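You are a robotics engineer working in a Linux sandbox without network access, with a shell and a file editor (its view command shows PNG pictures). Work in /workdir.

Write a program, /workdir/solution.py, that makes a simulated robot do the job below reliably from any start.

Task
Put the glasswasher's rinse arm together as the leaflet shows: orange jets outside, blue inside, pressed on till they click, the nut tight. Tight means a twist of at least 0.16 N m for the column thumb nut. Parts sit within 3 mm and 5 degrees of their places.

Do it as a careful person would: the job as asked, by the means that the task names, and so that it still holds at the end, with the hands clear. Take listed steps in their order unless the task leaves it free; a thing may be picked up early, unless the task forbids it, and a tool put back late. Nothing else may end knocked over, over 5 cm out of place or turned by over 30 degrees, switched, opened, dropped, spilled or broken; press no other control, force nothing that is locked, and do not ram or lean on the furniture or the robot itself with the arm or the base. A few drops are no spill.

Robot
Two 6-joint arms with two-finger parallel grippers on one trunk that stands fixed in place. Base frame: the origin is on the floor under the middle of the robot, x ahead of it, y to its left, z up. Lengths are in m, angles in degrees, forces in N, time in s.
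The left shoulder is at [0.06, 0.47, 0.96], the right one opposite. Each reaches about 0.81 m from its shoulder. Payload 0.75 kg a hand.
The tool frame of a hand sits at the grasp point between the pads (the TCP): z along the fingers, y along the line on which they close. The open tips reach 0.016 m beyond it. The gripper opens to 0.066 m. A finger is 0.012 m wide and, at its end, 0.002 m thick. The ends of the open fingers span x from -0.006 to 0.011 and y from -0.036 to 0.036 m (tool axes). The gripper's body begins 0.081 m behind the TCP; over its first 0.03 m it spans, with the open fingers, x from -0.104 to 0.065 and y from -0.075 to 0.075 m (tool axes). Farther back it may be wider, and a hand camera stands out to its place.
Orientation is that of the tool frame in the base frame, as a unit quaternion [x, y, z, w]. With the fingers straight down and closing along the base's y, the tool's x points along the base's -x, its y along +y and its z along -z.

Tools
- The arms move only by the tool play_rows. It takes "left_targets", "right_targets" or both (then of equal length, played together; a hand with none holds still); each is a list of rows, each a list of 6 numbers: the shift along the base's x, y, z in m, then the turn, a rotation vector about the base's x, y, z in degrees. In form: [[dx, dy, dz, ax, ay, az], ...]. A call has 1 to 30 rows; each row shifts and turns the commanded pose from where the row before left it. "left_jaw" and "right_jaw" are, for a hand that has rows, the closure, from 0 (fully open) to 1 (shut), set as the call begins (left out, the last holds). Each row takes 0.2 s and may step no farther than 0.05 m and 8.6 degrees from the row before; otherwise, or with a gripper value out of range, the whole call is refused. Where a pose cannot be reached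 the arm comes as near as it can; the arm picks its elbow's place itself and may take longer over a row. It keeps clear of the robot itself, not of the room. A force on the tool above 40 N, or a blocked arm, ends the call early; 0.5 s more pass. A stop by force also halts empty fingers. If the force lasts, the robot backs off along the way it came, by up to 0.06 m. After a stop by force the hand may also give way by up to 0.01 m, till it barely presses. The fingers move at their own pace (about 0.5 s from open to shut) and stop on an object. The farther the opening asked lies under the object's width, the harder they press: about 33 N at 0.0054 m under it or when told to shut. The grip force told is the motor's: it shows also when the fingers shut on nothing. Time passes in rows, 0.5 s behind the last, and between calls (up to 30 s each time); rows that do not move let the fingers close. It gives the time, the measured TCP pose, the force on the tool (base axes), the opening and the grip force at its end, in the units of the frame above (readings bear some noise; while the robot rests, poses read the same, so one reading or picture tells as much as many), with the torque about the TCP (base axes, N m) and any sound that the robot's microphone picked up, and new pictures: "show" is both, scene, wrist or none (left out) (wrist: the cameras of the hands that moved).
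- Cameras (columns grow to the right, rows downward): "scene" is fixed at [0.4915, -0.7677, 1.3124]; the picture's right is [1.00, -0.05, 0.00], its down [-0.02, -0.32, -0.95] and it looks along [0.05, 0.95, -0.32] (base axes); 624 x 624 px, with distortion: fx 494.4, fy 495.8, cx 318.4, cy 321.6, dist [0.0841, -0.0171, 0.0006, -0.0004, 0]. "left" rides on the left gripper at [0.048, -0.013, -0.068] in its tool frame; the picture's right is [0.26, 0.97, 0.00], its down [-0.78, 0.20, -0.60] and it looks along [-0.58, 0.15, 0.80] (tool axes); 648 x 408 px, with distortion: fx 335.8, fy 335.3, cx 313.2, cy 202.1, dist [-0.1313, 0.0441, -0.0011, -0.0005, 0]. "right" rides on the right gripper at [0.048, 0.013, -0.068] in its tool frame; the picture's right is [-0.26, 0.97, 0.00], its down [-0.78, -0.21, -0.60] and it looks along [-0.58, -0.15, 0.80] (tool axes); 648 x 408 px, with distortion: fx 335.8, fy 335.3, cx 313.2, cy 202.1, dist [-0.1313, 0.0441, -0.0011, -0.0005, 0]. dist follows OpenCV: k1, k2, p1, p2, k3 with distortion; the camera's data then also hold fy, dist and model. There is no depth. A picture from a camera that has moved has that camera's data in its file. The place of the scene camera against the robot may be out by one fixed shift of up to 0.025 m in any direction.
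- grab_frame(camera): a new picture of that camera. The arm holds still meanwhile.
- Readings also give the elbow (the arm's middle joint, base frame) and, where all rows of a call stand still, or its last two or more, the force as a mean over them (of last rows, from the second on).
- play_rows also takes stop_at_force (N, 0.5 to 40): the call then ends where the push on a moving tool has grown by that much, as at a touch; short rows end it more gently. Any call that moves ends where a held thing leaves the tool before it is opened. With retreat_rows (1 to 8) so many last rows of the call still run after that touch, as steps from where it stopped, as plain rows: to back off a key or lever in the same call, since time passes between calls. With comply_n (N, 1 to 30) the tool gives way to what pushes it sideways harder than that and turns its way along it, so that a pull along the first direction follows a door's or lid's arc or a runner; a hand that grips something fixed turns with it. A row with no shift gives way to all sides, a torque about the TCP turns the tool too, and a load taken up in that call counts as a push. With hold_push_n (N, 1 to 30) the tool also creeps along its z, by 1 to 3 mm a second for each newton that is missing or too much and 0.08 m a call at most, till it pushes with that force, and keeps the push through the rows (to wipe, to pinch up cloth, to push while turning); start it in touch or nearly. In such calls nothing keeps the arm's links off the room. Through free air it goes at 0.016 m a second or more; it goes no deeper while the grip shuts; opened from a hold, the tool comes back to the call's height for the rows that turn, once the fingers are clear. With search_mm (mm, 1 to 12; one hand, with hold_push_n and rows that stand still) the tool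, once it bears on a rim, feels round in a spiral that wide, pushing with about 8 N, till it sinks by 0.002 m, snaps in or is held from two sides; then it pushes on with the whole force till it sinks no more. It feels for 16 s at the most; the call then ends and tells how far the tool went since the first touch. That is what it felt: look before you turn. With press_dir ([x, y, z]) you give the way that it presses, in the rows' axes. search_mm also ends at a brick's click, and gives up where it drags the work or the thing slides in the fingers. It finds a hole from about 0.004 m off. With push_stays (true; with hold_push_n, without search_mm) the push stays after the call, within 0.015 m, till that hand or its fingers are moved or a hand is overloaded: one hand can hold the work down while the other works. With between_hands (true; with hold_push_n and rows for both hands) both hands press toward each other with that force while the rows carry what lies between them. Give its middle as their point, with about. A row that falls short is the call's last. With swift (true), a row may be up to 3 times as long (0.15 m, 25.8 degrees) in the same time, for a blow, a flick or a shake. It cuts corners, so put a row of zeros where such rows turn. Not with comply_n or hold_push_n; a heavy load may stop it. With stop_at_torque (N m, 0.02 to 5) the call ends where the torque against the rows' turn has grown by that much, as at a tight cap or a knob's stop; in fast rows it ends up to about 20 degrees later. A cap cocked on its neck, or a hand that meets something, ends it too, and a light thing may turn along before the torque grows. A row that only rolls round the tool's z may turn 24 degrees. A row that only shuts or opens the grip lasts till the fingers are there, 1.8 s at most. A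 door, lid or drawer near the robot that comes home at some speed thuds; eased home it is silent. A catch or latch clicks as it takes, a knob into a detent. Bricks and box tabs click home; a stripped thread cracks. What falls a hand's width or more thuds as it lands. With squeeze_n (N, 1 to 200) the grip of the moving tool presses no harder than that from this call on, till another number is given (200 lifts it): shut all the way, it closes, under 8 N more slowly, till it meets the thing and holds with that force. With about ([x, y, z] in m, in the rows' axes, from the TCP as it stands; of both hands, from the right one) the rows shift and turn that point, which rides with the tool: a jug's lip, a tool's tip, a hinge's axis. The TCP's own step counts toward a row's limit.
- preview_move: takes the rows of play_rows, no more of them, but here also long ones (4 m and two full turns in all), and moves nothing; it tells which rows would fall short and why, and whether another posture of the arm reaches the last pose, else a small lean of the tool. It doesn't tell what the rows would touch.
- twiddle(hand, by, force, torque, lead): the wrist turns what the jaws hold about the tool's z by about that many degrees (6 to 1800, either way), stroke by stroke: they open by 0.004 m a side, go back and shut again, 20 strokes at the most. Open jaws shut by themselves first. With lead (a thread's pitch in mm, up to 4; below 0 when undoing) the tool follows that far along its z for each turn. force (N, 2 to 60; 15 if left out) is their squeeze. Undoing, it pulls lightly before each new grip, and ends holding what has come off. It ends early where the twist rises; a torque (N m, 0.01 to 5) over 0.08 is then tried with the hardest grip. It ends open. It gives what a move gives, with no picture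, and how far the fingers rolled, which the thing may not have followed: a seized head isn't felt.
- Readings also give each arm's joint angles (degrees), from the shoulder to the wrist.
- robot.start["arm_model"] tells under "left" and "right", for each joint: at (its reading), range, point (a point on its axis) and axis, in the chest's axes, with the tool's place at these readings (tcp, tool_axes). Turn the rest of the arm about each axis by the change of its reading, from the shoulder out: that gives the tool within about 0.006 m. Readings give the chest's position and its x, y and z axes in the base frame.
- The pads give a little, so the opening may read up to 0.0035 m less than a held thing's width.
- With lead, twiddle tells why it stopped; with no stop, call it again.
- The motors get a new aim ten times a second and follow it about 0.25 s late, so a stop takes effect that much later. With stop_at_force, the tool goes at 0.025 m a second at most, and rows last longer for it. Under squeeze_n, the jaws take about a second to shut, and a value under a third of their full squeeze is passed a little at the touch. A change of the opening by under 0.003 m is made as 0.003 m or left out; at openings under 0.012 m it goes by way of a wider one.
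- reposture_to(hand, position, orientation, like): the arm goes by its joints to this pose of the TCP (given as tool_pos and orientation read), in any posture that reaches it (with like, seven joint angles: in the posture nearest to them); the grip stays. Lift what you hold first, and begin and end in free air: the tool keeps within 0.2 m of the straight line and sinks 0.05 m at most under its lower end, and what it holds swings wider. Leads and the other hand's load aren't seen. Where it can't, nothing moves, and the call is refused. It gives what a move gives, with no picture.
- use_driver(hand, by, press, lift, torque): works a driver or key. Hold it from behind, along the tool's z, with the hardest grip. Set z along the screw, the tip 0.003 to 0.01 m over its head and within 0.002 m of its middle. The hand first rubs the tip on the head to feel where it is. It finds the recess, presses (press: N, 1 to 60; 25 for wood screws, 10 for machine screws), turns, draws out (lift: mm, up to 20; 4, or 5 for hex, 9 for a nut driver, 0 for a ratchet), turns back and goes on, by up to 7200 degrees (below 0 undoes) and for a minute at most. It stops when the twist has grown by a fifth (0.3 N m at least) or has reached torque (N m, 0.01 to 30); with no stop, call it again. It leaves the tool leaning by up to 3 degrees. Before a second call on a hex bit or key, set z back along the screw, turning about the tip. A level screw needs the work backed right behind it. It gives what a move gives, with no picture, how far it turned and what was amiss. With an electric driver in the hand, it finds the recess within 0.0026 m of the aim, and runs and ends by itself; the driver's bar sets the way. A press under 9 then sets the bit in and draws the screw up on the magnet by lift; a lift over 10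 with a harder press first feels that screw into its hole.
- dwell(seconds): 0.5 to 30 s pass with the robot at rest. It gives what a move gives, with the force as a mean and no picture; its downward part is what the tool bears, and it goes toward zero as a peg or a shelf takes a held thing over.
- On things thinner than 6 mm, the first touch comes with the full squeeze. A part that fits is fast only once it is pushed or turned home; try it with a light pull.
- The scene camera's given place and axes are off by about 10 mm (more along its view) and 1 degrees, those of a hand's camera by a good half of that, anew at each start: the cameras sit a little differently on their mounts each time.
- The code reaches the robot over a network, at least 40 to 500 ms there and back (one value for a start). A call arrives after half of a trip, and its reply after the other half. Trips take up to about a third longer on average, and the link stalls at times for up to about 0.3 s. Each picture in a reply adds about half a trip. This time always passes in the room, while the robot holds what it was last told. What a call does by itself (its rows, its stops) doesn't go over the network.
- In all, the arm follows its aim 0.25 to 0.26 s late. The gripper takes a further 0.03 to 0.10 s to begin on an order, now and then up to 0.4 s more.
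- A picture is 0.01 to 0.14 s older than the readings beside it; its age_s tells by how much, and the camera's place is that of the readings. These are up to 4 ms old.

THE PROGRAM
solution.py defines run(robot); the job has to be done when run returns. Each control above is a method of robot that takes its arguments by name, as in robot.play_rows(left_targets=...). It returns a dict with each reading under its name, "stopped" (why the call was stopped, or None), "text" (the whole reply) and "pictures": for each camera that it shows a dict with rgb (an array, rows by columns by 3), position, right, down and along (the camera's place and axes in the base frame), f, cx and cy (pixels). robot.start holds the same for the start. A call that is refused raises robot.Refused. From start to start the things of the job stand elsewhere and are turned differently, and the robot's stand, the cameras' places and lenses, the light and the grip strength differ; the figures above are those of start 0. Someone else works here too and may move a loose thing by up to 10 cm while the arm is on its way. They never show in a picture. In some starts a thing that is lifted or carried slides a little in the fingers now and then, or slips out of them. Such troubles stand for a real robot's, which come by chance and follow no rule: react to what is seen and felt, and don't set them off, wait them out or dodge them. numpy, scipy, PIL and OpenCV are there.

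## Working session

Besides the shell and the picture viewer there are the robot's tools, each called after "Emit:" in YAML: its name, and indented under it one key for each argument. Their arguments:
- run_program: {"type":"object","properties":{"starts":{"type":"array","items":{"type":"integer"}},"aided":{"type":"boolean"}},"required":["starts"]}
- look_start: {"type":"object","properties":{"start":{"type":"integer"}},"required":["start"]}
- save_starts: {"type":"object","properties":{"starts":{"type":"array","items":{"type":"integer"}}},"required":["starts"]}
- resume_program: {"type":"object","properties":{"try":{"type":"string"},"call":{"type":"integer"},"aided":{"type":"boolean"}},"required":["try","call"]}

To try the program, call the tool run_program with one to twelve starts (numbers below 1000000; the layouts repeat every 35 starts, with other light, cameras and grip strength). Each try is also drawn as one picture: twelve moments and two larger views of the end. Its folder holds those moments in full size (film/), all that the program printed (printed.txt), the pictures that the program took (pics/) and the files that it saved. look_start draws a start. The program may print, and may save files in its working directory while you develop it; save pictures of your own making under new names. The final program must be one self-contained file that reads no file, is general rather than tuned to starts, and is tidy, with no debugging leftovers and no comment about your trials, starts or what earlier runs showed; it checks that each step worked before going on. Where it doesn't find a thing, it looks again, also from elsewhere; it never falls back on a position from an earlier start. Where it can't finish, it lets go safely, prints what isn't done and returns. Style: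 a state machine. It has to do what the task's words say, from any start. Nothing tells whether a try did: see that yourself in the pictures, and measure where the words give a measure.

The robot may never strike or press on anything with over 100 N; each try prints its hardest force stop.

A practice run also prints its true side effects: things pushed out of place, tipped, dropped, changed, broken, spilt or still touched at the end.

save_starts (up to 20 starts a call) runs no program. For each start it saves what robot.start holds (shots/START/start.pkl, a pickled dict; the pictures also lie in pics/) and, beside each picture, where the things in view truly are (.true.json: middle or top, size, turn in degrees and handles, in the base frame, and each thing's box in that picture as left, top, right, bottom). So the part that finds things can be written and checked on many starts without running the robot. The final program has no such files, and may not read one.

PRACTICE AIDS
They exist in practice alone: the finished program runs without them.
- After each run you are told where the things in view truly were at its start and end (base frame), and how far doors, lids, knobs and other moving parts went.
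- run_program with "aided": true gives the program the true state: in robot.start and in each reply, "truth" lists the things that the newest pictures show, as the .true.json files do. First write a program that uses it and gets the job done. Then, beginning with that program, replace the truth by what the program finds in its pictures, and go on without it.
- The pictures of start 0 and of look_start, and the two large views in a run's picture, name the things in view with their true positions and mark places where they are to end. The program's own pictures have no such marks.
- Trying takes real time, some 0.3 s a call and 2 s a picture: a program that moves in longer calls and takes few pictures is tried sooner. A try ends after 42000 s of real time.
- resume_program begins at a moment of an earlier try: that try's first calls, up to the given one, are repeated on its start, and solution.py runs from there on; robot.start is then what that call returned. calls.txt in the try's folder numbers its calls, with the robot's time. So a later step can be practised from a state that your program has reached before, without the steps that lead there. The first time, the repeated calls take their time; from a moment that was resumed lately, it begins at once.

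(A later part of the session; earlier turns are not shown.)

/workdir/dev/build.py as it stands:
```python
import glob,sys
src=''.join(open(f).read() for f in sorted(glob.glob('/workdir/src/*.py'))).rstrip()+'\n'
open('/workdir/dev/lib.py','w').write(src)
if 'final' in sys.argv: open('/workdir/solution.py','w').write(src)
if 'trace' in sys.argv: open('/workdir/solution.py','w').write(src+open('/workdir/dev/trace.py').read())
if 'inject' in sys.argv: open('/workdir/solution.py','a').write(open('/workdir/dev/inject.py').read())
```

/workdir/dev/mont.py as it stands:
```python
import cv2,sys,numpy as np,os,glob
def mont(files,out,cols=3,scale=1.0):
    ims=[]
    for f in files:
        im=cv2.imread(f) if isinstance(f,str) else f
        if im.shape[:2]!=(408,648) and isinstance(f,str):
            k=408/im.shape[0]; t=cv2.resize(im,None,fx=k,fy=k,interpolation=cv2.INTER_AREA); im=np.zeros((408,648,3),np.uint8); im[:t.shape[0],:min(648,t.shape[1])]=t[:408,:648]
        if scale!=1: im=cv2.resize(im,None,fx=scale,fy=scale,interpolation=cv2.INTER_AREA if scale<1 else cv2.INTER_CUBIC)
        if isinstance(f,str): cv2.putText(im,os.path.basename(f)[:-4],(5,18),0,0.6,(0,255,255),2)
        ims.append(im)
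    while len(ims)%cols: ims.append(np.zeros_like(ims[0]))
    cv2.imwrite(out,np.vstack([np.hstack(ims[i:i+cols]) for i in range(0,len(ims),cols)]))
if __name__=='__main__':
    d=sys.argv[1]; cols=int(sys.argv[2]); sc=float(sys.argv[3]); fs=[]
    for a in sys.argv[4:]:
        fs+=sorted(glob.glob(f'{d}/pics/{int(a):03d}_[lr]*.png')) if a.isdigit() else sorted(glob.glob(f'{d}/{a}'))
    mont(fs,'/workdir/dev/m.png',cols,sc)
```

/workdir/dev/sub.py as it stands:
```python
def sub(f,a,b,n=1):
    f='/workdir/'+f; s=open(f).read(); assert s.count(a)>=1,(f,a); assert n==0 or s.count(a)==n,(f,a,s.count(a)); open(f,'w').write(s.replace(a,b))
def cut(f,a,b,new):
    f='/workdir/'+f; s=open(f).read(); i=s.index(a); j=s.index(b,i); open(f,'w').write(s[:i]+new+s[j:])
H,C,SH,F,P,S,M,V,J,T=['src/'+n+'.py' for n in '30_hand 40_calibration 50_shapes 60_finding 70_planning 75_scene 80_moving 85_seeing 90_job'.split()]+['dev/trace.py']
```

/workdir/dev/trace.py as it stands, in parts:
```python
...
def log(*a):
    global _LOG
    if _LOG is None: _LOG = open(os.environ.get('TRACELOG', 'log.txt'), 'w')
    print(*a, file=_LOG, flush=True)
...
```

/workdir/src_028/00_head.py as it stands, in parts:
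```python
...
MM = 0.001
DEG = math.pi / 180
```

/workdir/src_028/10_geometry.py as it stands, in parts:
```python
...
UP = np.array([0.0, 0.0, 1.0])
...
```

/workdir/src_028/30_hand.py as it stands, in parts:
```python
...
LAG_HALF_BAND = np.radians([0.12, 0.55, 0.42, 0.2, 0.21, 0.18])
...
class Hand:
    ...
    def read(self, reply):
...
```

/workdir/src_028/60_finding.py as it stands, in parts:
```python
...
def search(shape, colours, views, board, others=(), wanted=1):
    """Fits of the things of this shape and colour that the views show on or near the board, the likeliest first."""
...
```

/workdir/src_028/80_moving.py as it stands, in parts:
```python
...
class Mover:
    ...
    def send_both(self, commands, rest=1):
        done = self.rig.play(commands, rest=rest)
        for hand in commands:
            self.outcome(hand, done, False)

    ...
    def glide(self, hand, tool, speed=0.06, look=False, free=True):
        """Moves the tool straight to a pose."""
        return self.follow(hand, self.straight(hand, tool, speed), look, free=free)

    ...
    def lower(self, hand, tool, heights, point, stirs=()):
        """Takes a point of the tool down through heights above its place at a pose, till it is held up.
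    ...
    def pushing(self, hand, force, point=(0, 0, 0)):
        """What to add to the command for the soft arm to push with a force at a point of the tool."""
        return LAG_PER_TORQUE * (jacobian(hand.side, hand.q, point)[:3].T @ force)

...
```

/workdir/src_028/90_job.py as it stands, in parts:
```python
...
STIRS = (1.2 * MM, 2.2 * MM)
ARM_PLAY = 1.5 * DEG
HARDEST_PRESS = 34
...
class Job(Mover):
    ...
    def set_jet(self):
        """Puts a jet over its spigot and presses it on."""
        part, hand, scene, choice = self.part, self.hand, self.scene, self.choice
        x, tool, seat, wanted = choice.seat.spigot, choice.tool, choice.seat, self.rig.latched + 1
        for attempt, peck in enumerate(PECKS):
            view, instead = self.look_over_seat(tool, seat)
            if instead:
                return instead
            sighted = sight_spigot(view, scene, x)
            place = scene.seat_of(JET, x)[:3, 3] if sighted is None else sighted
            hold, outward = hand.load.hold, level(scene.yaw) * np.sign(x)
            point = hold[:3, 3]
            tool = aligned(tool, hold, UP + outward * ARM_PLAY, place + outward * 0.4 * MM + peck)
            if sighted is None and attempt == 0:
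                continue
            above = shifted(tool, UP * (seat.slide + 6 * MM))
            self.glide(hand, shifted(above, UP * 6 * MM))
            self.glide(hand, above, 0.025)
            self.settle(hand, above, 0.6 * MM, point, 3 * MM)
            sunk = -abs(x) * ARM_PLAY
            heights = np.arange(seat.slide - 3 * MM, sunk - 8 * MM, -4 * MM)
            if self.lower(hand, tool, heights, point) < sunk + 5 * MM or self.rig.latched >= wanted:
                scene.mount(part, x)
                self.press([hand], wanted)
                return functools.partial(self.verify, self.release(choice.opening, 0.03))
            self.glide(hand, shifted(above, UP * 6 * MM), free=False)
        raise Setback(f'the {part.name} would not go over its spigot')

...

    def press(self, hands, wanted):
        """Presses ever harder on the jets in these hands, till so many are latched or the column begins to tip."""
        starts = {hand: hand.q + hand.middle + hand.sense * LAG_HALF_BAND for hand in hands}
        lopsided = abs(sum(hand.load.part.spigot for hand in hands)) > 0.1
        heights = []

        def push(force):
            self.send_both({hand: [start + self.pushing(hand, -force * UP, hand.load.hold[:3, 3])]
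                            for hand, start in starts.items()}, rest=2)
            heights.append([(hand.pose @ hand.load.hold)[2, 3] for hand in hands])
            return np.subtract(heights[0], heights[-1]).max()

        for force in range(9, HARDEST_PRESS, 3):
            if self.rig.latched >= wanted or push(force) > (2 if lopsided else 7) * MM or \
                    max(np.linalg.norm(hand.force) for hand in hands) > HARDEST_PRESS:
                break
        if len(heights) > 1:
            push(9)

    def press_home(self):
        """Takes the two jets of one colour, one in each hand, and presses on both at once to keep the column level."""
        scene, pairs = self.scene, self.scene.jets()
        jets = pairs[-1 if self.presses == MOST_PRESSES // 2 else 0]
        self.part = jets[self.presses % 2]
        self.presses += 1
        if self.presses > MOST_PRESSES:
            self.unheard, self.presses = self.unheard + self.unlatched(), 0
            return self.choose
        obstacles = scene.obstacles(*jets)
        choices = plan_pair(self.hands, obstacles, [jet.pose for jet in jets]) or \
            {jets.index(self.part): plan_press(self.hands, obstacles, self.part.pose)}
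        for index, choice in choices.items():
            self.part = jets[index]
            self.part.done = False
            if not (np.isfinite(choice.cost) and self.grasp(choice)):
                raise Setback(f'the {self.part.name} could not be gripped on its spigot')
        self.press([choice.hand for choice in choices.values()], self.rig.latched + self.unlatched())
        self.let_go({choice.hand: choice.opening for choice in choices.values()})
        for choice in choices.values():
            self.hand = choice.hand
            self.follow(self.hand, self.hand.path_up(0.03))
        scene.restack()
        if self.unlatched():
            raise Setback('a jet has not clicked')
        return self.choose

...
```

```bash
cd /workdir && cat > dev/lows.py <<'E'
import pickle,sys,re,glob,os,numpy as np
def load(d):
    out=[]
    with open(f'{d}/log.pkl','rb') as f:
        while True:
            try:
                x=pickle.load(f)
                if 'refused' not in x[2]: out.append(x)
            except EOFError: return out
res={}
for d in sorted(sum([glob.glob(f'runs/{a}_*') for a in sys.argv[1:]],[])):
    L=load(d); state=None
    lines=open(f'{d}/log.txt').read().split('\n')
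    for i,l in enumerate(lines):
        if l.startswith('== '): state=l.split()[1]
        m=re.match(r'  (\d+) \d+s ([lr]) (\w+) +r\d+ \[(\S+) (\S+) (\S+)\] F\[(\S+) (\S+) (\S+)\]',l)
        if m: last=m
        if l.startswith('     spigot'): x=float(l.split()[1])
        if state=='set_jet' and l.startswith('     lowered'):
            h=float(re.search(r'\[\S+ \S+ (\S+)\]',l).group(1)); n=int(last.group(1)); T=L[n][2].get('truth') or []
            js=[t for t in T if t['name']=='rinse jet' and np.hypot(t['centre'][0]*1000-float(last.group(4)),t['centre'][1]*1000-float(last.group(5)))<25]
            a=[t for t in T if t['name']=='rinse arm']
            if not js or not a: continue
            gap=js[0]['centre'][2]*1000-(988+(a[0]['centre'][2]-0.973)*1000-abs(x)*1000*np.radians(a[0]['tilt']))
            res.setdefault((abs(x),'on top' if gap>5 else 'over'),[]).append((h,int(last.group(9)),a[0]['tilt'],round(gap),os.path.basename(d)[-8:]))
for k,v in sorted(res.items()):
    v.sort(); print(k,len(v),np.percentile([a[0] for a in v],[0,5,25,50,75,95,100]).round(1))
    print('   ',v if k[1]=='on top' else (v[:3],v[-8:]))
E
python dev/lows.py 023 025 026 027 028
```

```text
(0.065, 'on top') 4 [5.  5.  5.2 5.7 6.4 6.8 6.9]
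    [(5.0, 8, 3, 7, 'start389'), (5.2, 10, 2, 6, 'start711'), (6.2, 5, 0, 6, 'start476'), (6.9, 8, 3, 8, 'start411')]
(0.065, 'over') 104 [-2.7 -2.4 -1.7 -1.2 -0.8 -0.   2.4]
    ([(-2.7, 6, 2, 0, '3_start8'), (-2.6, 7, 3, 0, 'start418'), (-2.5, 7, 3, 0, 'start704')], [(-0.1, 7, 3, 1, 'start700'), (-0.1, 9, 2, 0, 'start474'), (-0.0, 11, 3, 0, 'start461'), (0.1, 8, 3, 1, '3_start8'), (0.3, 8, 2, 0, 'start411'), (0.4, 10, 2, 0, 'start463'), (0.6, 9, 3, 1, 'start707'), (2.4, 6, 0, 0, 'start389')])
(0.125, 'on top') 18 [ 0.1  1.1  4.2  5.1  6.4  7.9 10.6]
    [(0.1, 13, 4, 10, 'start710'), (1.3, 15, 4, 9, 'start389'), (4.0, 8, 3, 9, 'start476'), (4.1, 10, 3, 9, '3_start8'), (4.2, 10, 3, 8, 'start412'), (4.3, 10, 3, 8, 'start412'), (4.7, 8, 2, 7, 'start468'), (4.9, 7, 3, 10, 'start476'), (4.9, 8, 3, 10, 'start476'), (5.3, 5, 3, 10, '3_start1'), (6.0, 10, 3, 9, 'start412'), (6.1, 6, 1, 7, 'start468'), (6.3, 6, 2, 8, 'start412'), (6.4, 9, 2, 7, '3_start1'), (6.5, 8, 2, 8, 'start375'), (7.0, 4, 3, 10, 'start412'), (7.4, 7, 2, 7, 'start412'), (10.6, 4, 0, 9, '3_start1')]
(0.125, 'over') 104 [-7.3 -5.9 -5.2 -4.3 -3.4 -1.5  2.2]
    ([(-7.3, 7, 4, 3, 'start390'), (-6.4, 9, 4, 2, 'start407'), (-6.2, 13, 4, 1, 'start701')], [(-1.6, 8, 3, 2, 'start702'), (-1.5, 7, 2, 0, 'start412'), (-1.5, 10, 3, 3, '3_start1'), (-1.1, 6, 2, 0, 'start375'), (-1.1, 6, 2, 0, 'start384'), (-0.9, 6, 3, 2, '_start31'), (1.9, 3, 0, 0, '3_start1'), (2.2, 5, 0, 1, 'start468')])
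```

```bash
cd /workdir/dev && cat > e29.py <<'E'
from sub import *
sub(J,'ARM_PLAY = 1.5 * DEG','ARM_PLAY = 3.6 * DEG')
sub(J,'UP + outward * ARM_PLAY, place','UP + outward * 0.4 * ARM_PLAY, place')
sub(J,'''            sunk = -abs(x) * ARM_PLAY
            heights = np.arange(seat.slide - 3 * MM, sunk - 8 * MM, -4 * MM)
            if self.lower(hand, tool, heights, point) < sunk + 5 * MM or self.rig.latched >= wanted:
''','''            height = self.lower(hand, tool, np.arange(seat.slide - 3 * MM, -11 * MM, -4 * MM), point)
            if height < seat.slide - abs(x) * ARM_PLAY - 2.2 * MM or self.rig.latched >= wanted:
''')
cut(J,'    def press(self, hands','    def press_home(','''    def press(self, hands, wanted):
        """Presses ever harder on the jets in these hands, till so many are latched, they slide, or the column tips."""
        starts = {hand: hand.q + hand.middle + hand.sense * LAG_HALF_BAND for hand in hands}
        lopsided, before = abs(sum(hand.load.part.spigot for hand in hands)) > 0.1, hands[0].pose
        heights = []

        def push(force):
            self.send_both({hand: [start + self.pushing(hand, -force * UP, hand.load.hold[:3, 3])]
                            for hand, start in starts.items()}, rest=2)
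            heights.append([(hand.pose @ hand.load.hold)[2, 3] for hand in hands])
            return np.subtract(heights[0], heights[-1]).max()

        for force in np.arange(4 if lopsided else 9, HARDEST_PRESS, 2.5):
            if self.rig.latched >= wanted or push(force) > (2.5 if lopsided else 7) * MM or \\
                    max(np.linalg.norm(hand.force) for hand in hands) > HARDEST_PRESS:
                break
        if lopsided:
            self.glide(hands[0], before, 0.025, free=False)
        elif len(heights) > 1:
            push(9)

''')
E
python e29.py && cd .. && python dev/build.py trace && python dev/mont.py 2>&1 | tail -3; ls runs/028_start703/fit | sed -n 1,60p | tr '\n' ' '
```

```text
    d=sys.argv[1]; cols=int(sys.argv[2]); sc=float(sys.argv[3]); fs=[]
      ~~~~~~~~^^^
IndexError: list index out of range
012_find.jpg 013_find.jpg 014_near.jpg 020_held.jpg 021_asm.jpg 021_held.jpg 037_asm.jpg 037_placering.jpg 038_find.jpg 039_near.jpg 044_held.jpg 045_asm.jpg 045_held.jpg 060_asm.jpg 060_placearm.jpg 062_find.jpg 063_near.jpg 071_held.jpg 072_asm.jpg 072_held.jpg 085_asm.jpg 085_placejet-0.065.jpg 087_find.jpg 088_near.jpg 099_find.jpg 100_near.jpg 105_held.jpg 106_held.jpg 112_find.jpg 113_near.jpg 118_held.jpg 119_asm.jpg 119_held.jpg 129_asm.jpg 129_placejet0.065.jpg 131_find.jpg 132_near.jpg 137_held.jpg 138_asm.jpg 138_held.jpg 153_asm.jpg 153_placejet-0.125.jpg 155_find.jpg 156_near.jpg 161_held.jpg 162_asm.jpg 162_held.jpg 176_asm.jpg 176_placejet0.125.jpg 178_near.jpg 186_near.jpg 204_asm.jpg 204_placejet-0.125.jpg 205_asm.jpg 205_placejet0.125.jpg 206_find.jpg 207_near.jpg 215_held.jpg 216_asm.jpg 216_held.jpg 
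```

Emit:
run_program:
  starts: [712,713,714,715,716,717,718,719,720,721,722,723]
  aided: true

```text
start 712: the program ran to its end; ended at 1068 s after 497 calls; force stops 0; side effects: none; picture: runs/029_start712/film.png
truly, at the start (base frame, m): rinse column middle [0.358, 0.11, 0.96], turned 23.0 degrees; bearing ring middle [0.357, 0.384, 0.918], turned 44.0 degrees; rinse arm middle [0.529, 0.04, 0.925], turned -88.0 degrees; thrust collar middle [0.607, 0.141, 0.912], turned -115.0 degrees; rinse jet middle [0.504, -0.139, 0.92], turned -119.0 degrees; rinse jet middle [0.477, 0.281, 0.92], turned -106.0 degrees; rinse jet middle [0.399, -0.03, 0.92], turned 100.0 degrees; rinse jet middle [0.452, 0.36, 0.92], turned -120.0 degrees; column thumb nut middle [0.375, -0.16, 0.91], turned -123.0 degrees; rinse parts board middle [0.47, 0.14, 0.909], turned -90.0 degrees
truly, at the end (base frame, m): rinse column middle [0.406, 0.111, 0.96], turned 23.0 degrees; rinse arm middle [0.406, 0.112, 0.973], turned -58.0 degrees; rinse jet middle [0.473, 0.006, 0.988], turned -133.0 degrees; rinse jet middle [0.371, 0.167, 0.988], turned -101.0 degrees; rinse jet middle [0.441, 0.057, 0.988], turned -162.0 degrees; column thumb nut middle [0.406, 0.111, 1.004], turned 42.0 degrees; teal t-shirt middle [0.398, 0.584, 0.932], its own corners (two of the hem, then the upper outer ends) [[0.319, 0.579, 0.901], [0.391, 0.589, 0.901], [0.448, 0.486, 0.901], [0.343, 0.661, 0.901]], the middle of its top edge [0.482, 0.562, 0.905], 20% lying open; cupping bowl middle [0.58, 0.71, 0.931], turned -90.0 degrees
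truly, parts that move: grinder crank turns from 0 (shut) to 360 (open) degrees: -0 at the start, -0 to -0 on the way, -0 at the end; print key slides from 0 (shut) to 3 (open) mm: -0 at the start, -0 to -0 on the way, -0 at the end
Setback: the rinse arm is not where it was.
The rinse arm is put together.

start 713: the program ran to its end; ended at 772 s after 427 calls; force stops 0; side effects: none; picture: runs/029_start713/film.png
truly, at the start (base frame, m): rinse column middle [0.395, 0.085, 0.96], turned 57.0 degrees; bearing ring middle [0.356, 0.325, 0.918], turned 124.0 degrees; rinse arm middle [0.568, 0.112, 0.925], turned -99.0 degrees; thrust collar middle [0.542, -0.168, 0.917], turned -82.0 degrees; rinse jet middle [0.498, -0.105, 0.92], turned 164.0 degrees; rinse jet middle [0.446, 0.2, 0.92], turned -176.0 degrees; rinse jet middle [0.356, -0.058, 0.92], turned -175.0 degrees; rinse jet middle [0.458, 0.282, 0.92], turned -166.0 degrees; column thumb nut middle [0.348, -0.131, 0.919], turned -124.0 degrees; rinse parts board middle [0.47, 0.09, 0.909], turned -90.0 degrees
truly, at the end (base frame, m): rinse column middle [0.394, 0.085, 0.96], turned 57.0 degrees; bearing ring middle [0.395, 0.085, 0.954], turned 169.0 degrees; rinse arm middle [0.395, 0.086, 0.973], turned -20.0 degrees; thrust collar middle [0.394, 0.085, 0.991], turned -57.0 degrees; rinse jet middle [0.512, 0.043, 0.988], turned 176.0 degrees; rinse jet middle [0.456, 0.063, 0.988], turned 88.0 degrees; rinse jet middle [0.334, 0.108, 0.988], turned -124.0 degrees; rinse jet middle [0.277, 0.129, 0.988], turned 3.0 degrees; column thumb nut middle [0.394, 0.085, 1.004], turned 58.0 degrees; teal t-shirt middle [0.398, 0.534, 0.932], its own corners (two of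 the hem, then the upper outer ends) [[0.319, 0.529, 0.901], [0.391, 0.539, 0.901], [0.448, 0.436, 0.901], [0.343, 0.611, 0.901]], the middle of its top edge [0.482, 0.512, 0.905], 20% lying open; bench brush middle [0.55, 0.47, 0.907], turned -82.0 degrees; folded teal t-shirt middle [0.386, 0.816, 0.952], turned -90.0 degrees; cupping bowl middle [0.58, 0.66, 0.931], turned -90.0 degrees; folded teal t-shirt middle [0.392, 0.81, 0.931], turned -89.0 degrees; folded teal t-shirt middle [0.395, 0.814, 0.91], turned -91.0 degrees
truly, parts that move: grinder crank turns from 0 (shut) to 360 (open) degrees: -0 at the start, -0 to -0 on the way, -0 at the end; print key slides from 0 (shut) to 3 (open) mm: -0 at the start, -0 to -0 on the way, -0 at the end; label printer cover turns from 0 (shut) to 95 (open) degrees: -0 at the start, -0 to -0 on the way, -0 at the end
Setback: the rinse arm slipped out of the left hand.
The rinse arm is put together.

start 714: the program ran to its end; ended at 980 s after 477 calls; force stops 0; side effects: none; picture: runs/029_start714/film.png
truly, at the start (base frame, m): rinse column middle [0.372, 0.18, 0.96], turned 76.0 degrees; bearing ring middle [0.601, 0.291, 0.918], turned 29.0 degrees; rinse arm middle [0.588, -0.004, 0.925], turned -102.0 degrees; thrust collar middle [0.571, 0.178, 0.917], turned 8.0 degrees; rinse jet middle [0.444, -0.141, 0.908], turned -12.0 degrees; rinse jet middle [0.486, 0.263, 0.92], turned 7.0 degrees; rinse jet middle [0.419, -0.084, 0.92], turned -164.0 degrees; rinse jet middle [0.544, 0.394, 0.92], turned 75.0 degrees; column thumb nut middle [0.493, 0.028, 0.919], turned -52.0 degrees; teal t-shirt middle [0.398, 0.634, 0.932], its own corners (two of the hem, then the upper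 outer ends) [[0.319, 0.629, 0.901], [0.391, 0.639, 0.901], [0.448, 0.536, 0.901], [0.343, 0.711, 0.901]], the middle of its top edge [0.482, 0.612, 0.905], 20% lying open; folded teal t-shirt middle [0.386, 0.916, 0.952], turned -90.0 degrees; folded teal t-shirt middle [0.392, 0.91, 0.931], turned -89.0 degrees; folded teal t-shirt middle [0.395, 0.914, 0.91], turned -91.0 degrees; bench brush middle [0.55, 0.57, 0.907], turned -82.0 degrees; cupping bowl middle [0.58, 0.76, 0.931], turned -90.0 degrees; rinse parts board middle [0.488, 0.181, 0.909], turned -89.0 degrees
truly, at the end (base frame, m): rinse column middle [0.427, 0.183, 0.96], turned 74.0 degrees; bearing ring middle [0.427, 0.183, 0.954], turned 29.0 degrees; rinse arm middle [0.426, 0.183, 0.973], turned 89.0 degrees; thrust collar middle [0.427, 0.183, 0.991], turned -21.0 degrees; rinse jet middle [0.425, 0.058, 0.988], turned 175.0 degrees; rinse jet middle [0.427, 0.248, 0.988], turned -135.0 degrees; rinse jet middle [0.426, 0.118, 0.988], turned -124.0 degrees; rinse jet middle [0.428, 0.308, 0.988], turned -137.0 degrees; column thumb nut middle [0.427, 0.183, 1.004], turned 5.0 degrees; teal t-shirt middle [0.398, 0.634, 0.932], its own corners (two of the hem, then the upper outer ends) [[0.319, 0.629, 0.901], [0.391, 0.639, 0.901], [0.448, 0.536, 0.901], [0.343, 0.711, 0.901]], the middle of its top edge [0.482, 0.612, 0.905], 20% lying open; rinse parts board middle [0.489, 0.181, 0.909], turned -89.0 degrees; sample pouch middle [0.62, -0.63, 0.906]; cup of grounds middle [0.67, 0.38, 0.933], turned -90.0 degrees
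truly, parts that move: print key slides from 0 (shut) to 3 (open) mm: -0 at the start, -0 to -0 on the way, -0 at the end; grinder crank turns from 0 (shut) to 360 (open) degrees: -0 at the start, -0 to -0 on the way, -0 at the end; label printer cover turns from 0 (shut) to 95 (open) degrees: -0 at the start, -0 to -0 on the way, -0 at the end
Setback: the thumb nut is not where it was.
The rinse arm is put together.

start 715: the program ran to its end; ended at 702 s after 385 calls; force stops 0; side effects: none; picture: runs/029_start715/film.png
truly, at the start (base frame, m): rinse column middle [0.362, 0.031, 0.96], turned 114.0 degrees; bearing ring middle [0.331, -0.099, 0.914], turned 15.0 degrees; rinse arm middle [0.543, -0.184, 0.925], turned 95.0 degrees; thrust collar middle [0.521, 0.157, 0.917], turned -62.0 degrees; rinse jet middle [0.35, -0.208, 0.92], turned 148.0 degrees; rinse jet middle [0.473, 0.175, 0.92], turned -147.0 degrees; rinse jet middle [0.377, -0.164, 0.92], turned -133.0 degrees; rinse jet middle [0.388, 0.27, 0.92], turned 17.0 degrees; column thumb nut middle [0.462, -0.278, 0.907], turned 64.0 degrees; teal t-shirt middle [0.398, 0.484, 0.932], its own corners (two of the hem, then the upper outer ends) [[0.319, 0.479, 0.901], [0.391, 0.489, 0.901], [0.448, 0.386, 0.901], [0.343, 0.561, 0.901]], the middle of its top edge [0.482, 0.462, 0.905], 20% lying open; bench brush middle [0.55, 0.42, 0.907], turned -82.0 degrees; folded teal t-shirt middle [0.386, 0.766, 0.952], turned -90.0 degrees; folded teal t-shirt middle [0.392, 0.76, 0.931], turned -89.0 degrees; cupping bowl middle [0.58, 0.61, 0.931], turned -90.0 degrees; folded teal t-shirt middle [0.395, 0.764, 0.91], turned -91.0 degrees; cupping bowl middle [0.58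, 0.715, 0.931], turned -90.0 degrees
truly, at the end (base frame, m): rinse column middle [0.39, 0.07, 0.96], turned 110.0 degrees; rinse arm middle [0.39, 0.069, 0.973], turned 103.0 degrees; rinse jet middle [0.419, -0.053, 0.988], turned 180.0 degrees; rinse jet middle [0.375, 0.132, 0.988], turned 165.0 degrees; rinse jet middle [0.405, 0.006, 0.988], turned -138.0 degrees; column thumb nut middle [0.39, 0.07, 1.004], turned 52.0 degrees; teal t-shirt middle [0.398, 0.484, 0.932], its own corners (two of the hem, then the upper outer ends) [[0.319, 0.479, 0.901], [0.391, 0.489, 0.901], [0.448, 0.386, 0.901], [0.343, 0.561, 0.901]], the middle of its top edge [0.482, 0.462, 0.905], 20% lying open; folded teal t-shirt middle [0.386, 0.766, 0.952], turned -90.0 degrees; folded teal t-shirt middle [0.392, 0.76, 0.931], turned -89.0 degrees; cupping bowl middle [0.58, 0.61, 0.931], turned -90.0 degrees; folded teal t-shirt middle [0.395, 0.764, 0.91], turned -91.0 degrees; cupping bowl middle [0.58, 0.715, 0.931], turned -90.0 degrees
truly, parts that move: grinder crank turns from 0 (shut) to 360 (open) degrees: -0 at the start, -0 to -0 on the way, -0 at the end; print key slides from 0 (shut) to 3 (open) mm: -0 at the start, -0 to -0 on the way, -0 at the end
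The rinse arm is put together.

start 716: the program ran to its end; ended at 743 s after 406 calls; force stops 0; side effects: none; picture: runs/029_start716/film.png
truly, at the start (base frame, m): rinse column middle [0.405, 0.078, 0.96], turned -47.0 degrees; bearing ring middle [0.533, 0.238, 0.918], turned 22.0 degrees; rinse arm middle [0.592, 0.144, 0.925], turned 89.0 degrees; thrust collar middle [0.532, -0.026, 0.917], turned -116.0 degrees; rinse jet middle [0.532, -0.192, 0.92], turned 175.0 degrees; rinse jet middle [0.44, 0.277, 0.92], turned 39.0 degrees; rinse jet middle [0.394, -0.115, 0.92], turned 71.0 degrees; rinse jet middle [0.375, 0.302, 0.92], turned 103.0 degrees; column thumb nut middle [0.408, -0.216, 0.907], turned 66.0 degrees; rinse parts board middle [0.47, 0.09, 0.909], turned -90.0 degrees
truly, at the end (base frame, m): rinse column middle [0.404, 0.078, 0.96], turned -48.0 degrees; rinse arm middle [0.404, 0.079, 0.973], turned 42.0 degrees; rinse jet middle [0.497, 0.162, 0.988], turned 56.0 degrees; rinse jet middle [0.356, 0.035, 0.988], turned -167.0 degrees; rinse jet middle [0.453, 0.122, 0.988], turned 148.0 degrees; rinse jet middle [0.311, -0.005, 0.988], turned 116.0 degrees; column thumb nut middle [0.404, 0.078, 1.004], turned 121.0 degrees; teal t-shirt middle [0.398, 0.534, 0.932], its own corners (two of the hem, then the upper outer ends) [[0.319, 0.529, 0.901], [0.391, 0.539, 0.901], [0.448, 0.436, 0.901], [0.343, 0.611, 0.901]], the middle of its top edge [0.482, 0.512, 0.905], 20% lying open; bench brush middle [0.55, 0.47, 0.907], turned -82.0 degrees; cupping bowl middle [0.58, 0.66, 0.931], turned -90.0 degrees; folded teal t-shirt middle [0.386, 0.816, 0.952], turned -90.0 degrees; folded teal t-shirt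 middle [0.392, 0.81, 0.931], turned -89.0 degrees; folded teal t-shirt middle [0.395, 0.814, 0.91], turned -91.0 degrees
truly, parts that move: grinder crank turns from 0 (shut) to 360 (open) degrees: -0 at the start, -0 to -0 on the way, -0 at the end; print key slides from 0 (shut) to 3 (open) mm: -0 at the start, -0 to -0 on the way, -0 at the end; label printer cover turns from 0 (shut) to 95 (open) degrees: -0 at the start, -0 to -0 on the way, -0 at the end
The rinse arm is put together.

start 717: the program ran to its end; ended at 704 s after 385 calls; force stops 0; side effects: none; picture: runs/029_start717/film.png
truly, at the start (base frame, m): rinse column middle [0.403, 0.139, 0.96], turned -10.0 degrees; bearing ring middle [0.396, 0.322, 0.918], turned -1.0 degrees; rinse arm middle [0.526, 0.159, 0.925], turned 88.0 degrees; thrust collar middle [0.562, -0.055, 0.917], turned 150.0 degrees; rinse jet middle [0.363, -0.085, 0.92], turned 150.0 degrees; rinse jet middle [0.467, 0.257, 0.92], turned 94.0 degrees; rinse jet middle [0.368, -0.017, 0.92], turned -180.0 degrees; rinse jet middle [0.372, 0.364, 0.92], turned -65.0 degrees; column thumb nut middle [0.515, -0.085, 0.919], turned 178.0 degrees; rinse parts board middle [0.476, 0.131, 0.909], turned -90.0 degrees; cup of grounds middle [0.67, 0.33, 0.933], turned -90.0 degrees
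truly, at the end (base frame, m): rinse column middle [0.403, 0.138, 0.96], turned -11.0 degrees; rinse arm middle [0.403, 0.138, 0.973], turned 140.0 degrees; rinse jet middle [0.499, 0.057, 0.988], turned 94.0 degrees; rinse jet middle [0.353, 0.179, 0.988], turned -130.0 degrees; rinse jet middle [0.453, 0.096, 0.988], turned -82.0 degrees; column thumb nut middle [0.403, 0.138, 1.004], turned -21.0 degrees; teal t-shirt middle [0.398, 0.584, 0.932], its own corners (two of the hem, then the upper outer ends) [[0.319, 0.579, 0.901], [0.391, 0.589, 0.901], [0.448, 0.486, 0.901], [0.343, 0.661, 0.901]], the middle of its top edge [0.482, 0.562, 0.905], 20% lying open; cupping bowl middle [0.58, 0.71, 0.931], turned -90.0 degrees
truly, parts that move: grinder crank turns from 0 (shut) to 360 (open) degrees: -0 at the start, -0 to -0 on the way, -0 at the end; print key slides from 0 (shut) to 3 (open) mm: -0 at the start, -0 to -0 on the way, -0 at the end
Setback: the blue jet is not where it was.
The rinse arm is put together.

start 718: the program ran to its end; ended at 856 s after 421 calls; force stops 0; side effects: none; picture: runs/029_start718/film.png
truly, at the start (base frame, m): rinse column middle [0.379, 0.124, 0.96], turned 163.0 degrees; bearing ring middle [0.36, 0.39, 0.918], turned 143.0 degrees; rinse arm middle [0.57, 0.182, 0.925], turned 94.0 degrees; thrust collar middle [0.573, -0.038, 0.917], turned 23.0 degrees; rinse jet middle [0.382, -0.185, 0.908], turned -65.0 degrees; rinse jet middle [0.417, 0.285, 0.92], turned -163.0 degrees; rinse jet middle [0.499, -0.027, 0.92], turned -158.0 degrees; rinse jet middle [0.498, 0.395, 0.92], turned 159.0 degrees; column thumb nut middle [0.385, -0.042, 0.919], turned -54.0 degrees; rinse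 parts board middle [0.47, 0.14, 0.909], turned -90.0 degrees; cup of grounds middle [0.67, 0.33, 0.933], turned -90.0 degrees; roasted bean jar middle [0.71, 0.2, 0.95], turned -90.0 degrees
truly, at the end (base frame, m): rinse column middle [0.405, 0.124, 0.96], turned 161.0 degrees; rinse arm middle [0.405, 0.124, 0.973], turned 63.0 degrees; thrust collar middle [0.405, 0.124, 0.991], turned 52.0 degrees; rinse jet middle [0.462, 0.235, 0.988], turned 117.0 degrees; rinse jet middle [0.434, 0.181, 0.988], turned 171.0 degrees; rinse jet middle [0.375, 0.066, 0.988], turned -118.0 degrees; rinse jet middle [0.347, 0.013, 0.988], turned 121.0 degrees; column thumb nut middle [0.405, 0.124, 1.004], turned 14.0 degrees; teal t-shirt middle [0.398, 0.584, 0.932], its own corners (two of the hem, then the upper outer ends) [[0.319, 0.579, 0.901], [0.391, 0.589, 0.901], [0.448, 0.486, 0.901], [0.343, 0.661, 0.901]], the middle of its top edge [0.482, 0.562, 0.905], 20% lying open; bench brush middle [0.55, 0.52, 0.907], turned -82.0 degrees; cupping bowl middle [0.58, 0.71, 0.931], turned -90.0 degrees; rinse parts board middle [0.47, 0.14, 0.909], turned -90.0 degrees
truly, parts that move: grinder crank turns from 0 (shut) to 360 (open) degrees: -0 at the start, -0 to -0 on the way, -0 at the end; print key slides from 0 (shut) to 3 (open) mm: -0 at the start, -0 to -0 on the way, -0 at the end
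The rinse arm is put together.

start 719: the program ran to its end; ended at 771 s after 422 calls; force stops 1, the hardest at 40 N; side effects: none; picture: runs/029_start719/film.png
truly, at the start (base frame, m): rinse column middle [0.408, 0.143, 0.96], turned 123.0 degrees; bearing ring middle [0.473, 0.365, 0.918], turned -63.0 degrees; rinse arm middle [0.579, 0.138, 0.925], turned -100.0 degrees; thrust collar middle [0.4, 0.015, 0.917], turned -90.0 degrees; rinse jet middle [0.515, -0.181, 0.91], turned -100.0 degrees; rinse jet middle [0.483, 0.0, 0.92], turned -168.0 degrees; rinse jet middle [0.43, 0.4, 0.92], turned -16.0 degrees; column thumb nut middle [0.349, -0.067, 0.919], turned 110.0 degrees; rinse parts board middle [0.47, 0.14, 0.909], turned -90.0 degrees
truly, at the end (base frame, m): rinse column middle [0.408, 0.142, 0.96], turned 123.0 degrees; bearing ring middle [0.409, 0.143, 0.954], turned -57.0 degrees; rinse arm middle [0.408, 0.142, 0.973], turned 34.0 degrees; thrust collar middle [0.409, 0.142, 0.991], turned -48.0 degrees; rinse jet middle [0.305, 0.072, 0.988], turned -21.0 degrees; rinse jet middle [0.354, 0.105, 0.988], turned -162.0 degrees; rinse jet middle [0.462, 0.178, 0.988], turned 109.0 degrees; rinse jet middle [0.511, 0.212, 0.988], turned -145.0 degrees; column thumb nut middle [0.408, 0.142, 1.004], turned -78.0 degrees; teal t-shirt middle [0.398, 0.584, 0.932], its own corners (two of the hem, then the upper outer ends) [[0.319, 0.58, 0.901], [0.391, 0.589, 0.901], [0.447, 0.486, 0.901], [0.343, 0.661, 0.901]], the middle of its top edge [0.482, 0.562, 0.905], 20% lying open; bench brush middle [0.55, 0.52, 0.907], turned -82.0 degrees; cupping bowl middle [0.58, 0.71, 0.931], turned -90.0 degrees
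truly, parts that move: grinder crank turns from 0 (shut) to 360 (open) degrees: -0 at the start, -0 to -0 on the way, -0 at the end; print key slides from 0 (shut) to 3 (open) mm: -0 at the start, -0 to -0 on the way, -0 at the end
Setback: the right hand's move ended early (stopped in row 3 (left hand): the force on the tool passed its limit at 40 N (the readings are from after the stop); the commanded pose is now the measured one).
The rinse arm is put together.

start 720: the program ran to its end; ended at 866 s after 401 calls; force stops 0; side effects: none; picture: runs/029_start720/film.png
truly, at the start (base frame, m): rinse column middle [0.422, 0.038, 0.96], turned -90.0 degrees; bearing ring middle [0.523, 0.261, 0.918], turned -158.0 degrees; rinse arm middle [0.585, 0.189, 0.925], turned -92.0 degrees; thrust collar middle [0.411, -0.068, 0.917], turned -41.0 degrees; rinse jet middle [0.476, -0.112, 0.92], turned 174.0 degrees; rinse jet middle [0.444, 0.188, 0.92], turned -54.0 degrees; rinse jet middle [0.407, -0.143, 0.92], turned -67.0 degrees; rinse jet middle [0.37, 0.3, 0.92], turned 150.0 degrees; column thumb nut middle [0.373, -0.23, 0.919], turned 85.0 degrees; rinse parts board middle [0.462, 0.037, 0.909], turned -90.0 degrees
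truly, at the end (base frame, m): rinse column middle [0.394, 0.08, 0.96], turned -90.0 degrees; rinse arm middle [0.394, 0.08, 0.973], turned -153.0 degrees; rinse jet middle [0.283, 0.023, 0.988], turned -180.0 degrees; rinse jet middle [0.452, 0.109, 0.988], turned 164.0 degrees; rinse jet middle [0.336, 0.05, 0.988], turned -132.0 degrees; rinse jet middle [0.505, 0.137, 0.988], turned 132.0 degrees; column thumb nut middle [0.394, 0.08, 1.004], turned 151.0 degrees; teal t-shirt middle [0.398, 0.484, 0.932], its own corners (two of the hem, then the upper outer ends) [[0.319, 0.479, 0.901], [0.391, 0.489, 0.901], [0.448, 0.386, 0.901], [0.343, 0.561, 0.901]], the middle of its top edge [0.482, 0.462, 0.905], 20% lying open; bench brush middle [0.55, 0.42, 0.907], turned -82.0 degrees; folded teal t-shirt middle [0.386, 0.766, 0.952], turned -90.0 degrees; folded teal t-shirt middle [0.392, 0.76, 0.931], turned -89.0 degrees; cupping bowl middle [0.58, 0.61, 0.931], turned -90.0 degrees; folded teal t-shirt middle [0.395, 0.764, 0.91], turned -91.0 degrees; cupping bowl middle [0.58, 0.715, 0.931], turned -90.0 degrees
truly, parts that move: grinder crank turns from 0 (shut) to 360 (open) degrees: -0 at the start, -0 to -0 on the way, -0 at the end; print key slides from 0 (shut) to 3 (open) mm: -0 at the start, -0 to -0 on the way, -0 at the end
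The rinse arm is put together.

start 721: the program ran to its end; ended at 789 s after 407 calls; force stops 0; side effects: none; picture: runs/029_start721/film.png
truly, at the start (base frame, m): rinse column middle [0.345, 0.198, 0.96], turned 83.0 degrees; bearing ring middle [0.485, 0.068, 0.918], turned -162.0 degrees; rinse arm middle [0.548, 0.19, 0.925], turned -90.0 degrees; thrust collar middle [0.496, 0.169, 0.917], turned 31.0 degrees; rinse jet middle [0.453, -0.15, 0.908], turned 20.0 degrees; rinse jet middle [0.436, 0.349, 0.92], turned -178.0 degrees; rinse jet middle [0.393, -0.138, 0.908], turned 90.0 degrees; rinse jet middle [0.325, 0.456, 0.91], turned 149.0 degrees; column thumb nut middle [0.411, -0.004, 0.919], turned -37.0 degrees; rinse parts board middle [0.47, 0.19, 0.909], turned -90.0 degrees
truly, at the end (base frame, m): rinse column middle [0.404, 0.193, 0.96], turned 80.0 degrees; rinse arm middle [0.403, 0.193, 0.973], turned -124.0 degrees; thrust collar middle [0.403, 0.193, 0.991], turned -2.0 degrees; rinse jet middle [0.334, 0.089, 0.988], turned -160.0 degrees; rinse jet middle [0.367, 0.138, 0.988], turned -154.0 degrees; rinse jet middle [0.44, 0.247, 0.988], turned 157.0 degrees; rinse jet middle [0.473, 0.297, 0.988], turned -173.0 degrees; column thumb nut middle [0.404, 0.193, 1.004], turned 140.0 degrees; teal t-shirt middle [0.398, 0.634, 0.932], its own corners (two of the hem, then the upper outer ends) [[0.319, 0.629, 0.901], [0.391, 0.639, 0.901], [0.448, 0.536, 0.901], [0.343, 0.711, 0.901]], the middle of its top edge [0.482, 0.612, 0.905], 20% lying open; bench brush middle [0.55, 0.57, 0.907], turned -82.0 degrees; rinse parts board middle [0.472, 0.19, 0.909], turned -90.0 degrees; sample pouch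 middle [0.62, -0.63, 0.906]; cup of grounds middle [0.67, 0.38, 0.933], turned -90.0 degrees
truly, parts that move: print key slides from 0 (shut) to 3 (open) mm: -0 at the start, -0 to -0 on the way, -0 at the end
The rinse arm is put together.

start 722: the program ran to its end; ended at 709 s after 394 calls; force stops 0; side effects: none; picture: runs/029_start722/film.png
truly, at the start (base frame, m): rinse column middle [0.48, 0.14, 0.96], turned -90.0 degrees; bearing ring middle [0.501, 0.368, 0.918], turned -26.0 degrees; rinse arm middle [0.62, 0.173, 0.925], turned 92.0 degrees; thrust collar middle [0.541, 0.033, 0.917], turned 45.0 degrees; rinse jet middle [0.524, -0.175, 0.908], turned -141.0 degrees; rinse jet middle [0.543, 0.282, 0.92], turned -119.0 degrees; rinse jet middle [0.414, -0.107, 0.92], turned 75.0 degrees; rinse jet middle [0.417, 0.403, 0.92], turned -62.0 degrees; column thumb nut middle [0.461, -0.141, 0.919], turned 119.0 degrees; teal t-shirt middle [0.448, 0.584, 0.932], its own corners (two of the hem, then the upper outer ends) [[0.369, 0.579, 0.901], [0.441, 0.589, 0.901], [0.498, 0.486, 0.901], [0.393, 0.661, 0.901]], the middle of its top edge [0.532, 0.562, 0.905], 20% lying open; folded teal t-shirt middle [0.436, 0.866, 0.952], turned -90.0 degrees; folded teal t-shirt middle [0.442, 0.86, 0.931], turned -89.0 degrees; folded teal t-shirt middle [0.445, 0.864, 0.91], turned -91.0 degrees; rinse parts board middle [0.52, 0.14, 0.909], turned -90.0 degrees; cupping bowl middle [0.63, 0.71, 0.931], turned -90.0 degrees; bench brush middle [0.6, 0.52, 0.907], turned -82.0 degrees
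truly, at the end (base frame, m): rinse column middle [0.466, 0.15, 0.96], turned -90.0 degrees; bearing ring middle [0.466, 0.15, 0.954], turned -25.0 degrees; rinse arm middle [0.465, 0.15, 0.973], turned -150.0 degrees; thrust collar middle [0.466, 0.149, 0.991], turned 75.0 degrees; rinse jet middle [0.357, 0.087, 0.988], turned -167.0 degrees; rinse jet middle [0.521, 0.182, 0.988], turned 151.0 degrees; rinse jet middle [0.409, 0.117, 0.988], turned -149.0 degrees; rinse jet middle [0.573, 0.212, 0.988], turned 127.0 degrees; column thumb nut middle [0.466, 0.15, 1.004], turned -46.0 degrees; teal t-shirt middle [0.448, 0.584, 0.932], its own corners (two of the hem, then the upper outer ends) [[0.369, 0.579, 0.901], [0.441, 0.589, 0.901], [0.498, 0.486, 0.901], [0.393, 0.661, 0.901]], the middle of its top edge [0.532, 0.562, 0.905], 20% lying open; bench brush middle [0.6, 0.52, 0.907], turned -82.0 degrees
truly, parts that move: print key slides from 0 (shut) to 3 (open) mm: -0 at the start, -0 to -0 on the way, -0 at the end; grinder crank turns from 0 (shut) to 360 (open) degrees: -0 at the start, -0 to -0 on the way, -0 at the end
The rinse arm is put together.

start 723: the program ran to its end; ended at 731 s after 384 calls; force stops 0; side effects: none; picture: runs/029_start723/film.png
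truly, at the start (base frame, m): rinse column middle [0.353, 0.191, 0.96], turned -60.0 degrees; rinse arm middle [0.559, 0.282, 0.925], turned -87.0 degrees; thrust collar middle [0.332, 0.037, 0.911], turned -14.0 degrees; rinse jet middle [0.489, -0.019, 0.92], turned -107.0 degrees; rinse jet middle [0.491, 0.178, 0.92], turned 132.0 degrees; column thumb nut middle [0.503, -0.121, 0.907], turned 70.0 degrees; rinse parts board middle [0.47, 0.19, 0.909], turned -90.0 degrees
truly, at the end (base frame, m): rinse column middle [0.405, 0.189, 0.96], turned -61.0 degrees; rinse arm middle [0.405, 0.188, 0.973], turned -137.0 degrees; rinse jet middle [0.314, 0.103, 0.988], turned -166.0 degrees; rinse jet middle [0.357, 0.144, 0.988], turned 133.0 degrees; rinse jet middle [0.452, 0.233, 0.988], turned 27.0 degrees; rinse jet middle [0.496, 0.274, 0.988], turned 62.0 degrees; column thumb nut middle [0.405, 0.189, 1.004], turned 86.0 degrees; teal t-shirt middle [0.398, 0.634, 0.932], its own corners (two of the hem, then the upper outer ends) [[0.319, 0.629, 0.901], [0.391, 0.639, 0.901], [0.448, 0.536, 0.901], [0.343, 0.711, 0.901]], the middle of its top edge [0.482, 0.612, 0.905], 20% lying open; bench brush middle [0.55, 0.57, 0.907], turned -82.0 degrees; rinse parts board middle [0.473, 0.19, 0.909], turned -90.0 degrees; sample pouch middle [0.62, -0.63, 0.906]
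truly, parts that move: grinder crank turns from 0 (shut) to 360 (open) degrees: -0 at the start, -0 to -0 on the way, -0 at the end; print key slides from 0 (shut) to 3 (open) mm: -0 at the start, -0 to -0 on the way, -0 at the end
The rinse arm is put together.
```

```bash
cd /workdir && ls runs | tail -2; cat > dev/judge.py <<'E'
"""judge.py RUN... : from the aided truth in the logs, the last seen state of every part, snaps heard, and the nut's twist"""
import pickle,sys,glob,os,re,numpy as np
def load(d):
    out=[]
    with open(f'{d}/log.pkl','rb') as f:
        while True:
            try:
                x=pickle.load(f)
                if 'refused' not in x[2]: out.append(x)
            except EOFError: return out
for d in sorted(sum([glob.glob(f'runs/{a}_*') for a in sys.argv[1:]],[])):
    L=load(d); txt=open(f'{d}/log.txt').read(); heard=' '.join(str(x[2].get('heard') or '') for x in L)
    last={};tilt=0
    for x in L:
        T=x[2].get('truth') or []
        for t in T:
            if t['name'] in('bearing ring','rinse arm','thrust collar','column thumb nut','rinse column'): last[t['name'].split()[-1]]=t
            if t['name']=='rinse column': tilt=max(tilt,t['tilt'])
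        js=[t for t in T if t['name']=='rinse jet']
        if len(js)==4: last['jets']=js; n4=x[2]['clock']
    c=np.array(last['column']['centre'][:2])
    f=lambda t:f"{np.linalg.norm(np.array(t['centre'][:2])-c)*1000:.0f}/{t['centre'][2]*1000:.0f}"
    tau=re.findall(r'tau (\S+)',txt)
    print(os.path.basename(d),*[k+' '+f(last[k]) for k in('ring','arm','collar','nut') if k in last],'jets',*sorted(f(t) for t in last.get('jets',[])),f"@{n4-L[-1][2]['clock']:.0f}s",'snap',heard.count('snap'),'pop',heard.count('pop'),'thud',heard.count('thud'),'crack',heard.count('crack'),'tau',tau[-1:],'tip',tilt,'pairs',txt.count('== press_home'))
E
python dev/judge.py 028 029
```

```text
029_start722
029_start723
028_start700 ring 0/954 arm 1/973 collar 0/991 nut 0/1004 jets 124/988 126/988 65/988 66/988 @0s snap 4 pop 0 thud 0 crack 0 tau ['-0.301'] tip 2 pairs 2
028_start701 ring 1/954 arm 1/973 collar 0/991 nut 0/1004 jets 124/988 126/988 64/988 66/988 @0s snap 4 pop 0 thud 0 crack 0 tau ['-0.364'] tip 3 pairs 1
028_start702 ring 0/954 arm 0/973 collar 0/991 nut 0/1004 jets 125/988 125/988 64/988 65/988 @0s snap 4 pop 0 thud 0 crack 0 tau ['-0.324'] tip 2 pairs 1
028_start703 ring 1/954 arm 1/973 collar 1/991 nut 0/1004 jets 125/988 125/988 64/988 65/988 @0s snap 4 pop 0 thud 0 crack 0 tau ['-0.370'] tip 3 pairs 1
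028_start704 ring 0/954 arm 0/973 collar 0/991 nut 0/1004 jets 124/988 125/988 65/988 66/988 @0s snap 4 pop 0 thud 0 crack 0 tau ['-0.326'] tip 0 pairs 0
028_start705 ring 1/954 arm 0/973 collar 0/991 nut 0/1004 jets 125/988 125/988 64/988 65/988 @0s snap 4 pop 0 thud 0 crack 0 tau ['-0.341'] tip 8 pairs 1
028_start706 ring 0/954 arm 0/973 collar 0/991 nut 0/1004 jets 125/988 125/988 65/988 66/988 @0s snap 4 pop 0 thud 0 crack 0 tau ['-0.335'] tip 1 pairs 0
028_start707 ring 0/954 arm 0/973 collar 1/991 nut 0/1004 jets 125/988 125/988 65/988 65/988 @0s snap 4 pop 0 thud 0 crack 0 tau ['-0.330'] tip 2 pairs 0
028_start708 ring 0/954 arm 1/973 collar 1/991 nut 0/1004 jets 125/988 125/988 64/988 65/988 @0s snap 4 pop 0 thud 0 crack 0 tau ['-0.372'] tip 5 pairs 1
028_start709 ring 0/954 arm 1/973 collar 1/991 nut 0/1004 jets 124/988 126/988 65/988 66/988 @0s snap 4 pop 0 thud 0 crack 0 tau ['-0.312'] tip 3 pairs 1
028_start710 ring 1/954 arm 1/973 collar 0/991 nut 0/1004 jets 124/988 126/988 64/988 65/988 @0s snap 4 pop 0 thud 0 crack 0 tau ['-0.355'] tip 9 pairs 1
028_start711 ring 1/954 arm 0/973 collar 0/991 nut 0/1004 jets 125/988 125/988 65/988 65/988 @0s snap 4 pop 0 thud 0 crack 0 tau ['-0.344'] tip 1 pairs 0
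029_start712 ring 0/954 arm 1/973 collar 0/991 nut 0/1004 jets 125/988 125/988 64/988 66/988 @0s snap 4 pop 0 thud 0 crack 0 tau ['-0.318'] tip 4 pairs 1
029_start713 ring 1/954 arm 1/973 collar 0/991 nut 0/1004 jets 125/988 125/988 64/988 66/988 @0s snap 4 pop 0 thud 0 crack 0 tau ['-0.331'] tip 3 pairs 1
029_start714 ring 0/954 arm 1/973 collar 0/991 nut 0/1004 jets 125/988 125/988 65/988 65/988 @0s snap 4 pop 0 thud 0 crack 0 tau ['-0.379'] tip 2 pairs 1
029_start715 ring 0/954 arm 1/973 collar 1/991 nut 0/1004 jets 124/988 126/988 64/988 66/988 @-9s snap 4 pop 0 thud 0 crack 0 tau ['-0.350'] tip 1 pairs 1
029_start716 ring 0/954 arm 1/973 collar 0/991 nut 0/1004 jets 125/988 125/988 64/988 66/988 @0s snap 4 pop 0 thud 0 crack 0 tau ['-0.353'] tip 3 pairs 1
029_start717 ring 0/954 arm 0/973 collar 1/991 nut 0/1004 jets 125/988 126/988 65/988 65/988 @-8s snap 4 pop 0 thud 0 crack 0 tau ['-0.391'] tip 4 pairs 1
029_start718 ring 0/954 arm 0/973 collar 0/991 nut 0/1004 jets 125/988 125/988 64/988 65/988 @0s snap 4 pop 0 thud 0 crack 0 tau ['-0.388'] tip 1 pairs 1
029_start719 ring 1/954 arm 0/973 collar 1/991 nut 0/1004 jets 125/988 125/988 65/988 65/988 @0s snap 4 pop 0 thud 0 crack 0 tau ['-0.343'] tip 1 pairs 2
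029_start720 ring 0/954 arm 0/973 collar 1/991 nut 0/1004 jets 125/988 125/988 65/988 65/988 @0s snap 4 pop 0 thud 0 crack 0 tau ['-0.341'] tip 2 pairs 1
029_start721 ring 0/954 arm 1/973 collar 1/991 nut 0/1004 jets 125/988 125/988 65/988 66/988 @0s snap 4 pop 0 thud 0 crack 0 tau ['-0.368'] tip 4 pairs 1
029_start722 ring 0/954 arm 1/973 collar 1/991 nut 0/1004 jets 124/988 126/988 64/988 66/988 @0s snap 4 pop 0 thud 0 crack 0 tau ['-0.392'] tip 4 pairs 1
029_start723 ring 0/954 arm 1/973 collar 1/991 nut 0/1004 jets 125/988 125/988 64/988 66/988 @0s snap 4 pop 0 thud 0 crack 0 tau ['-0.331'] tip 6 pairs 1
```

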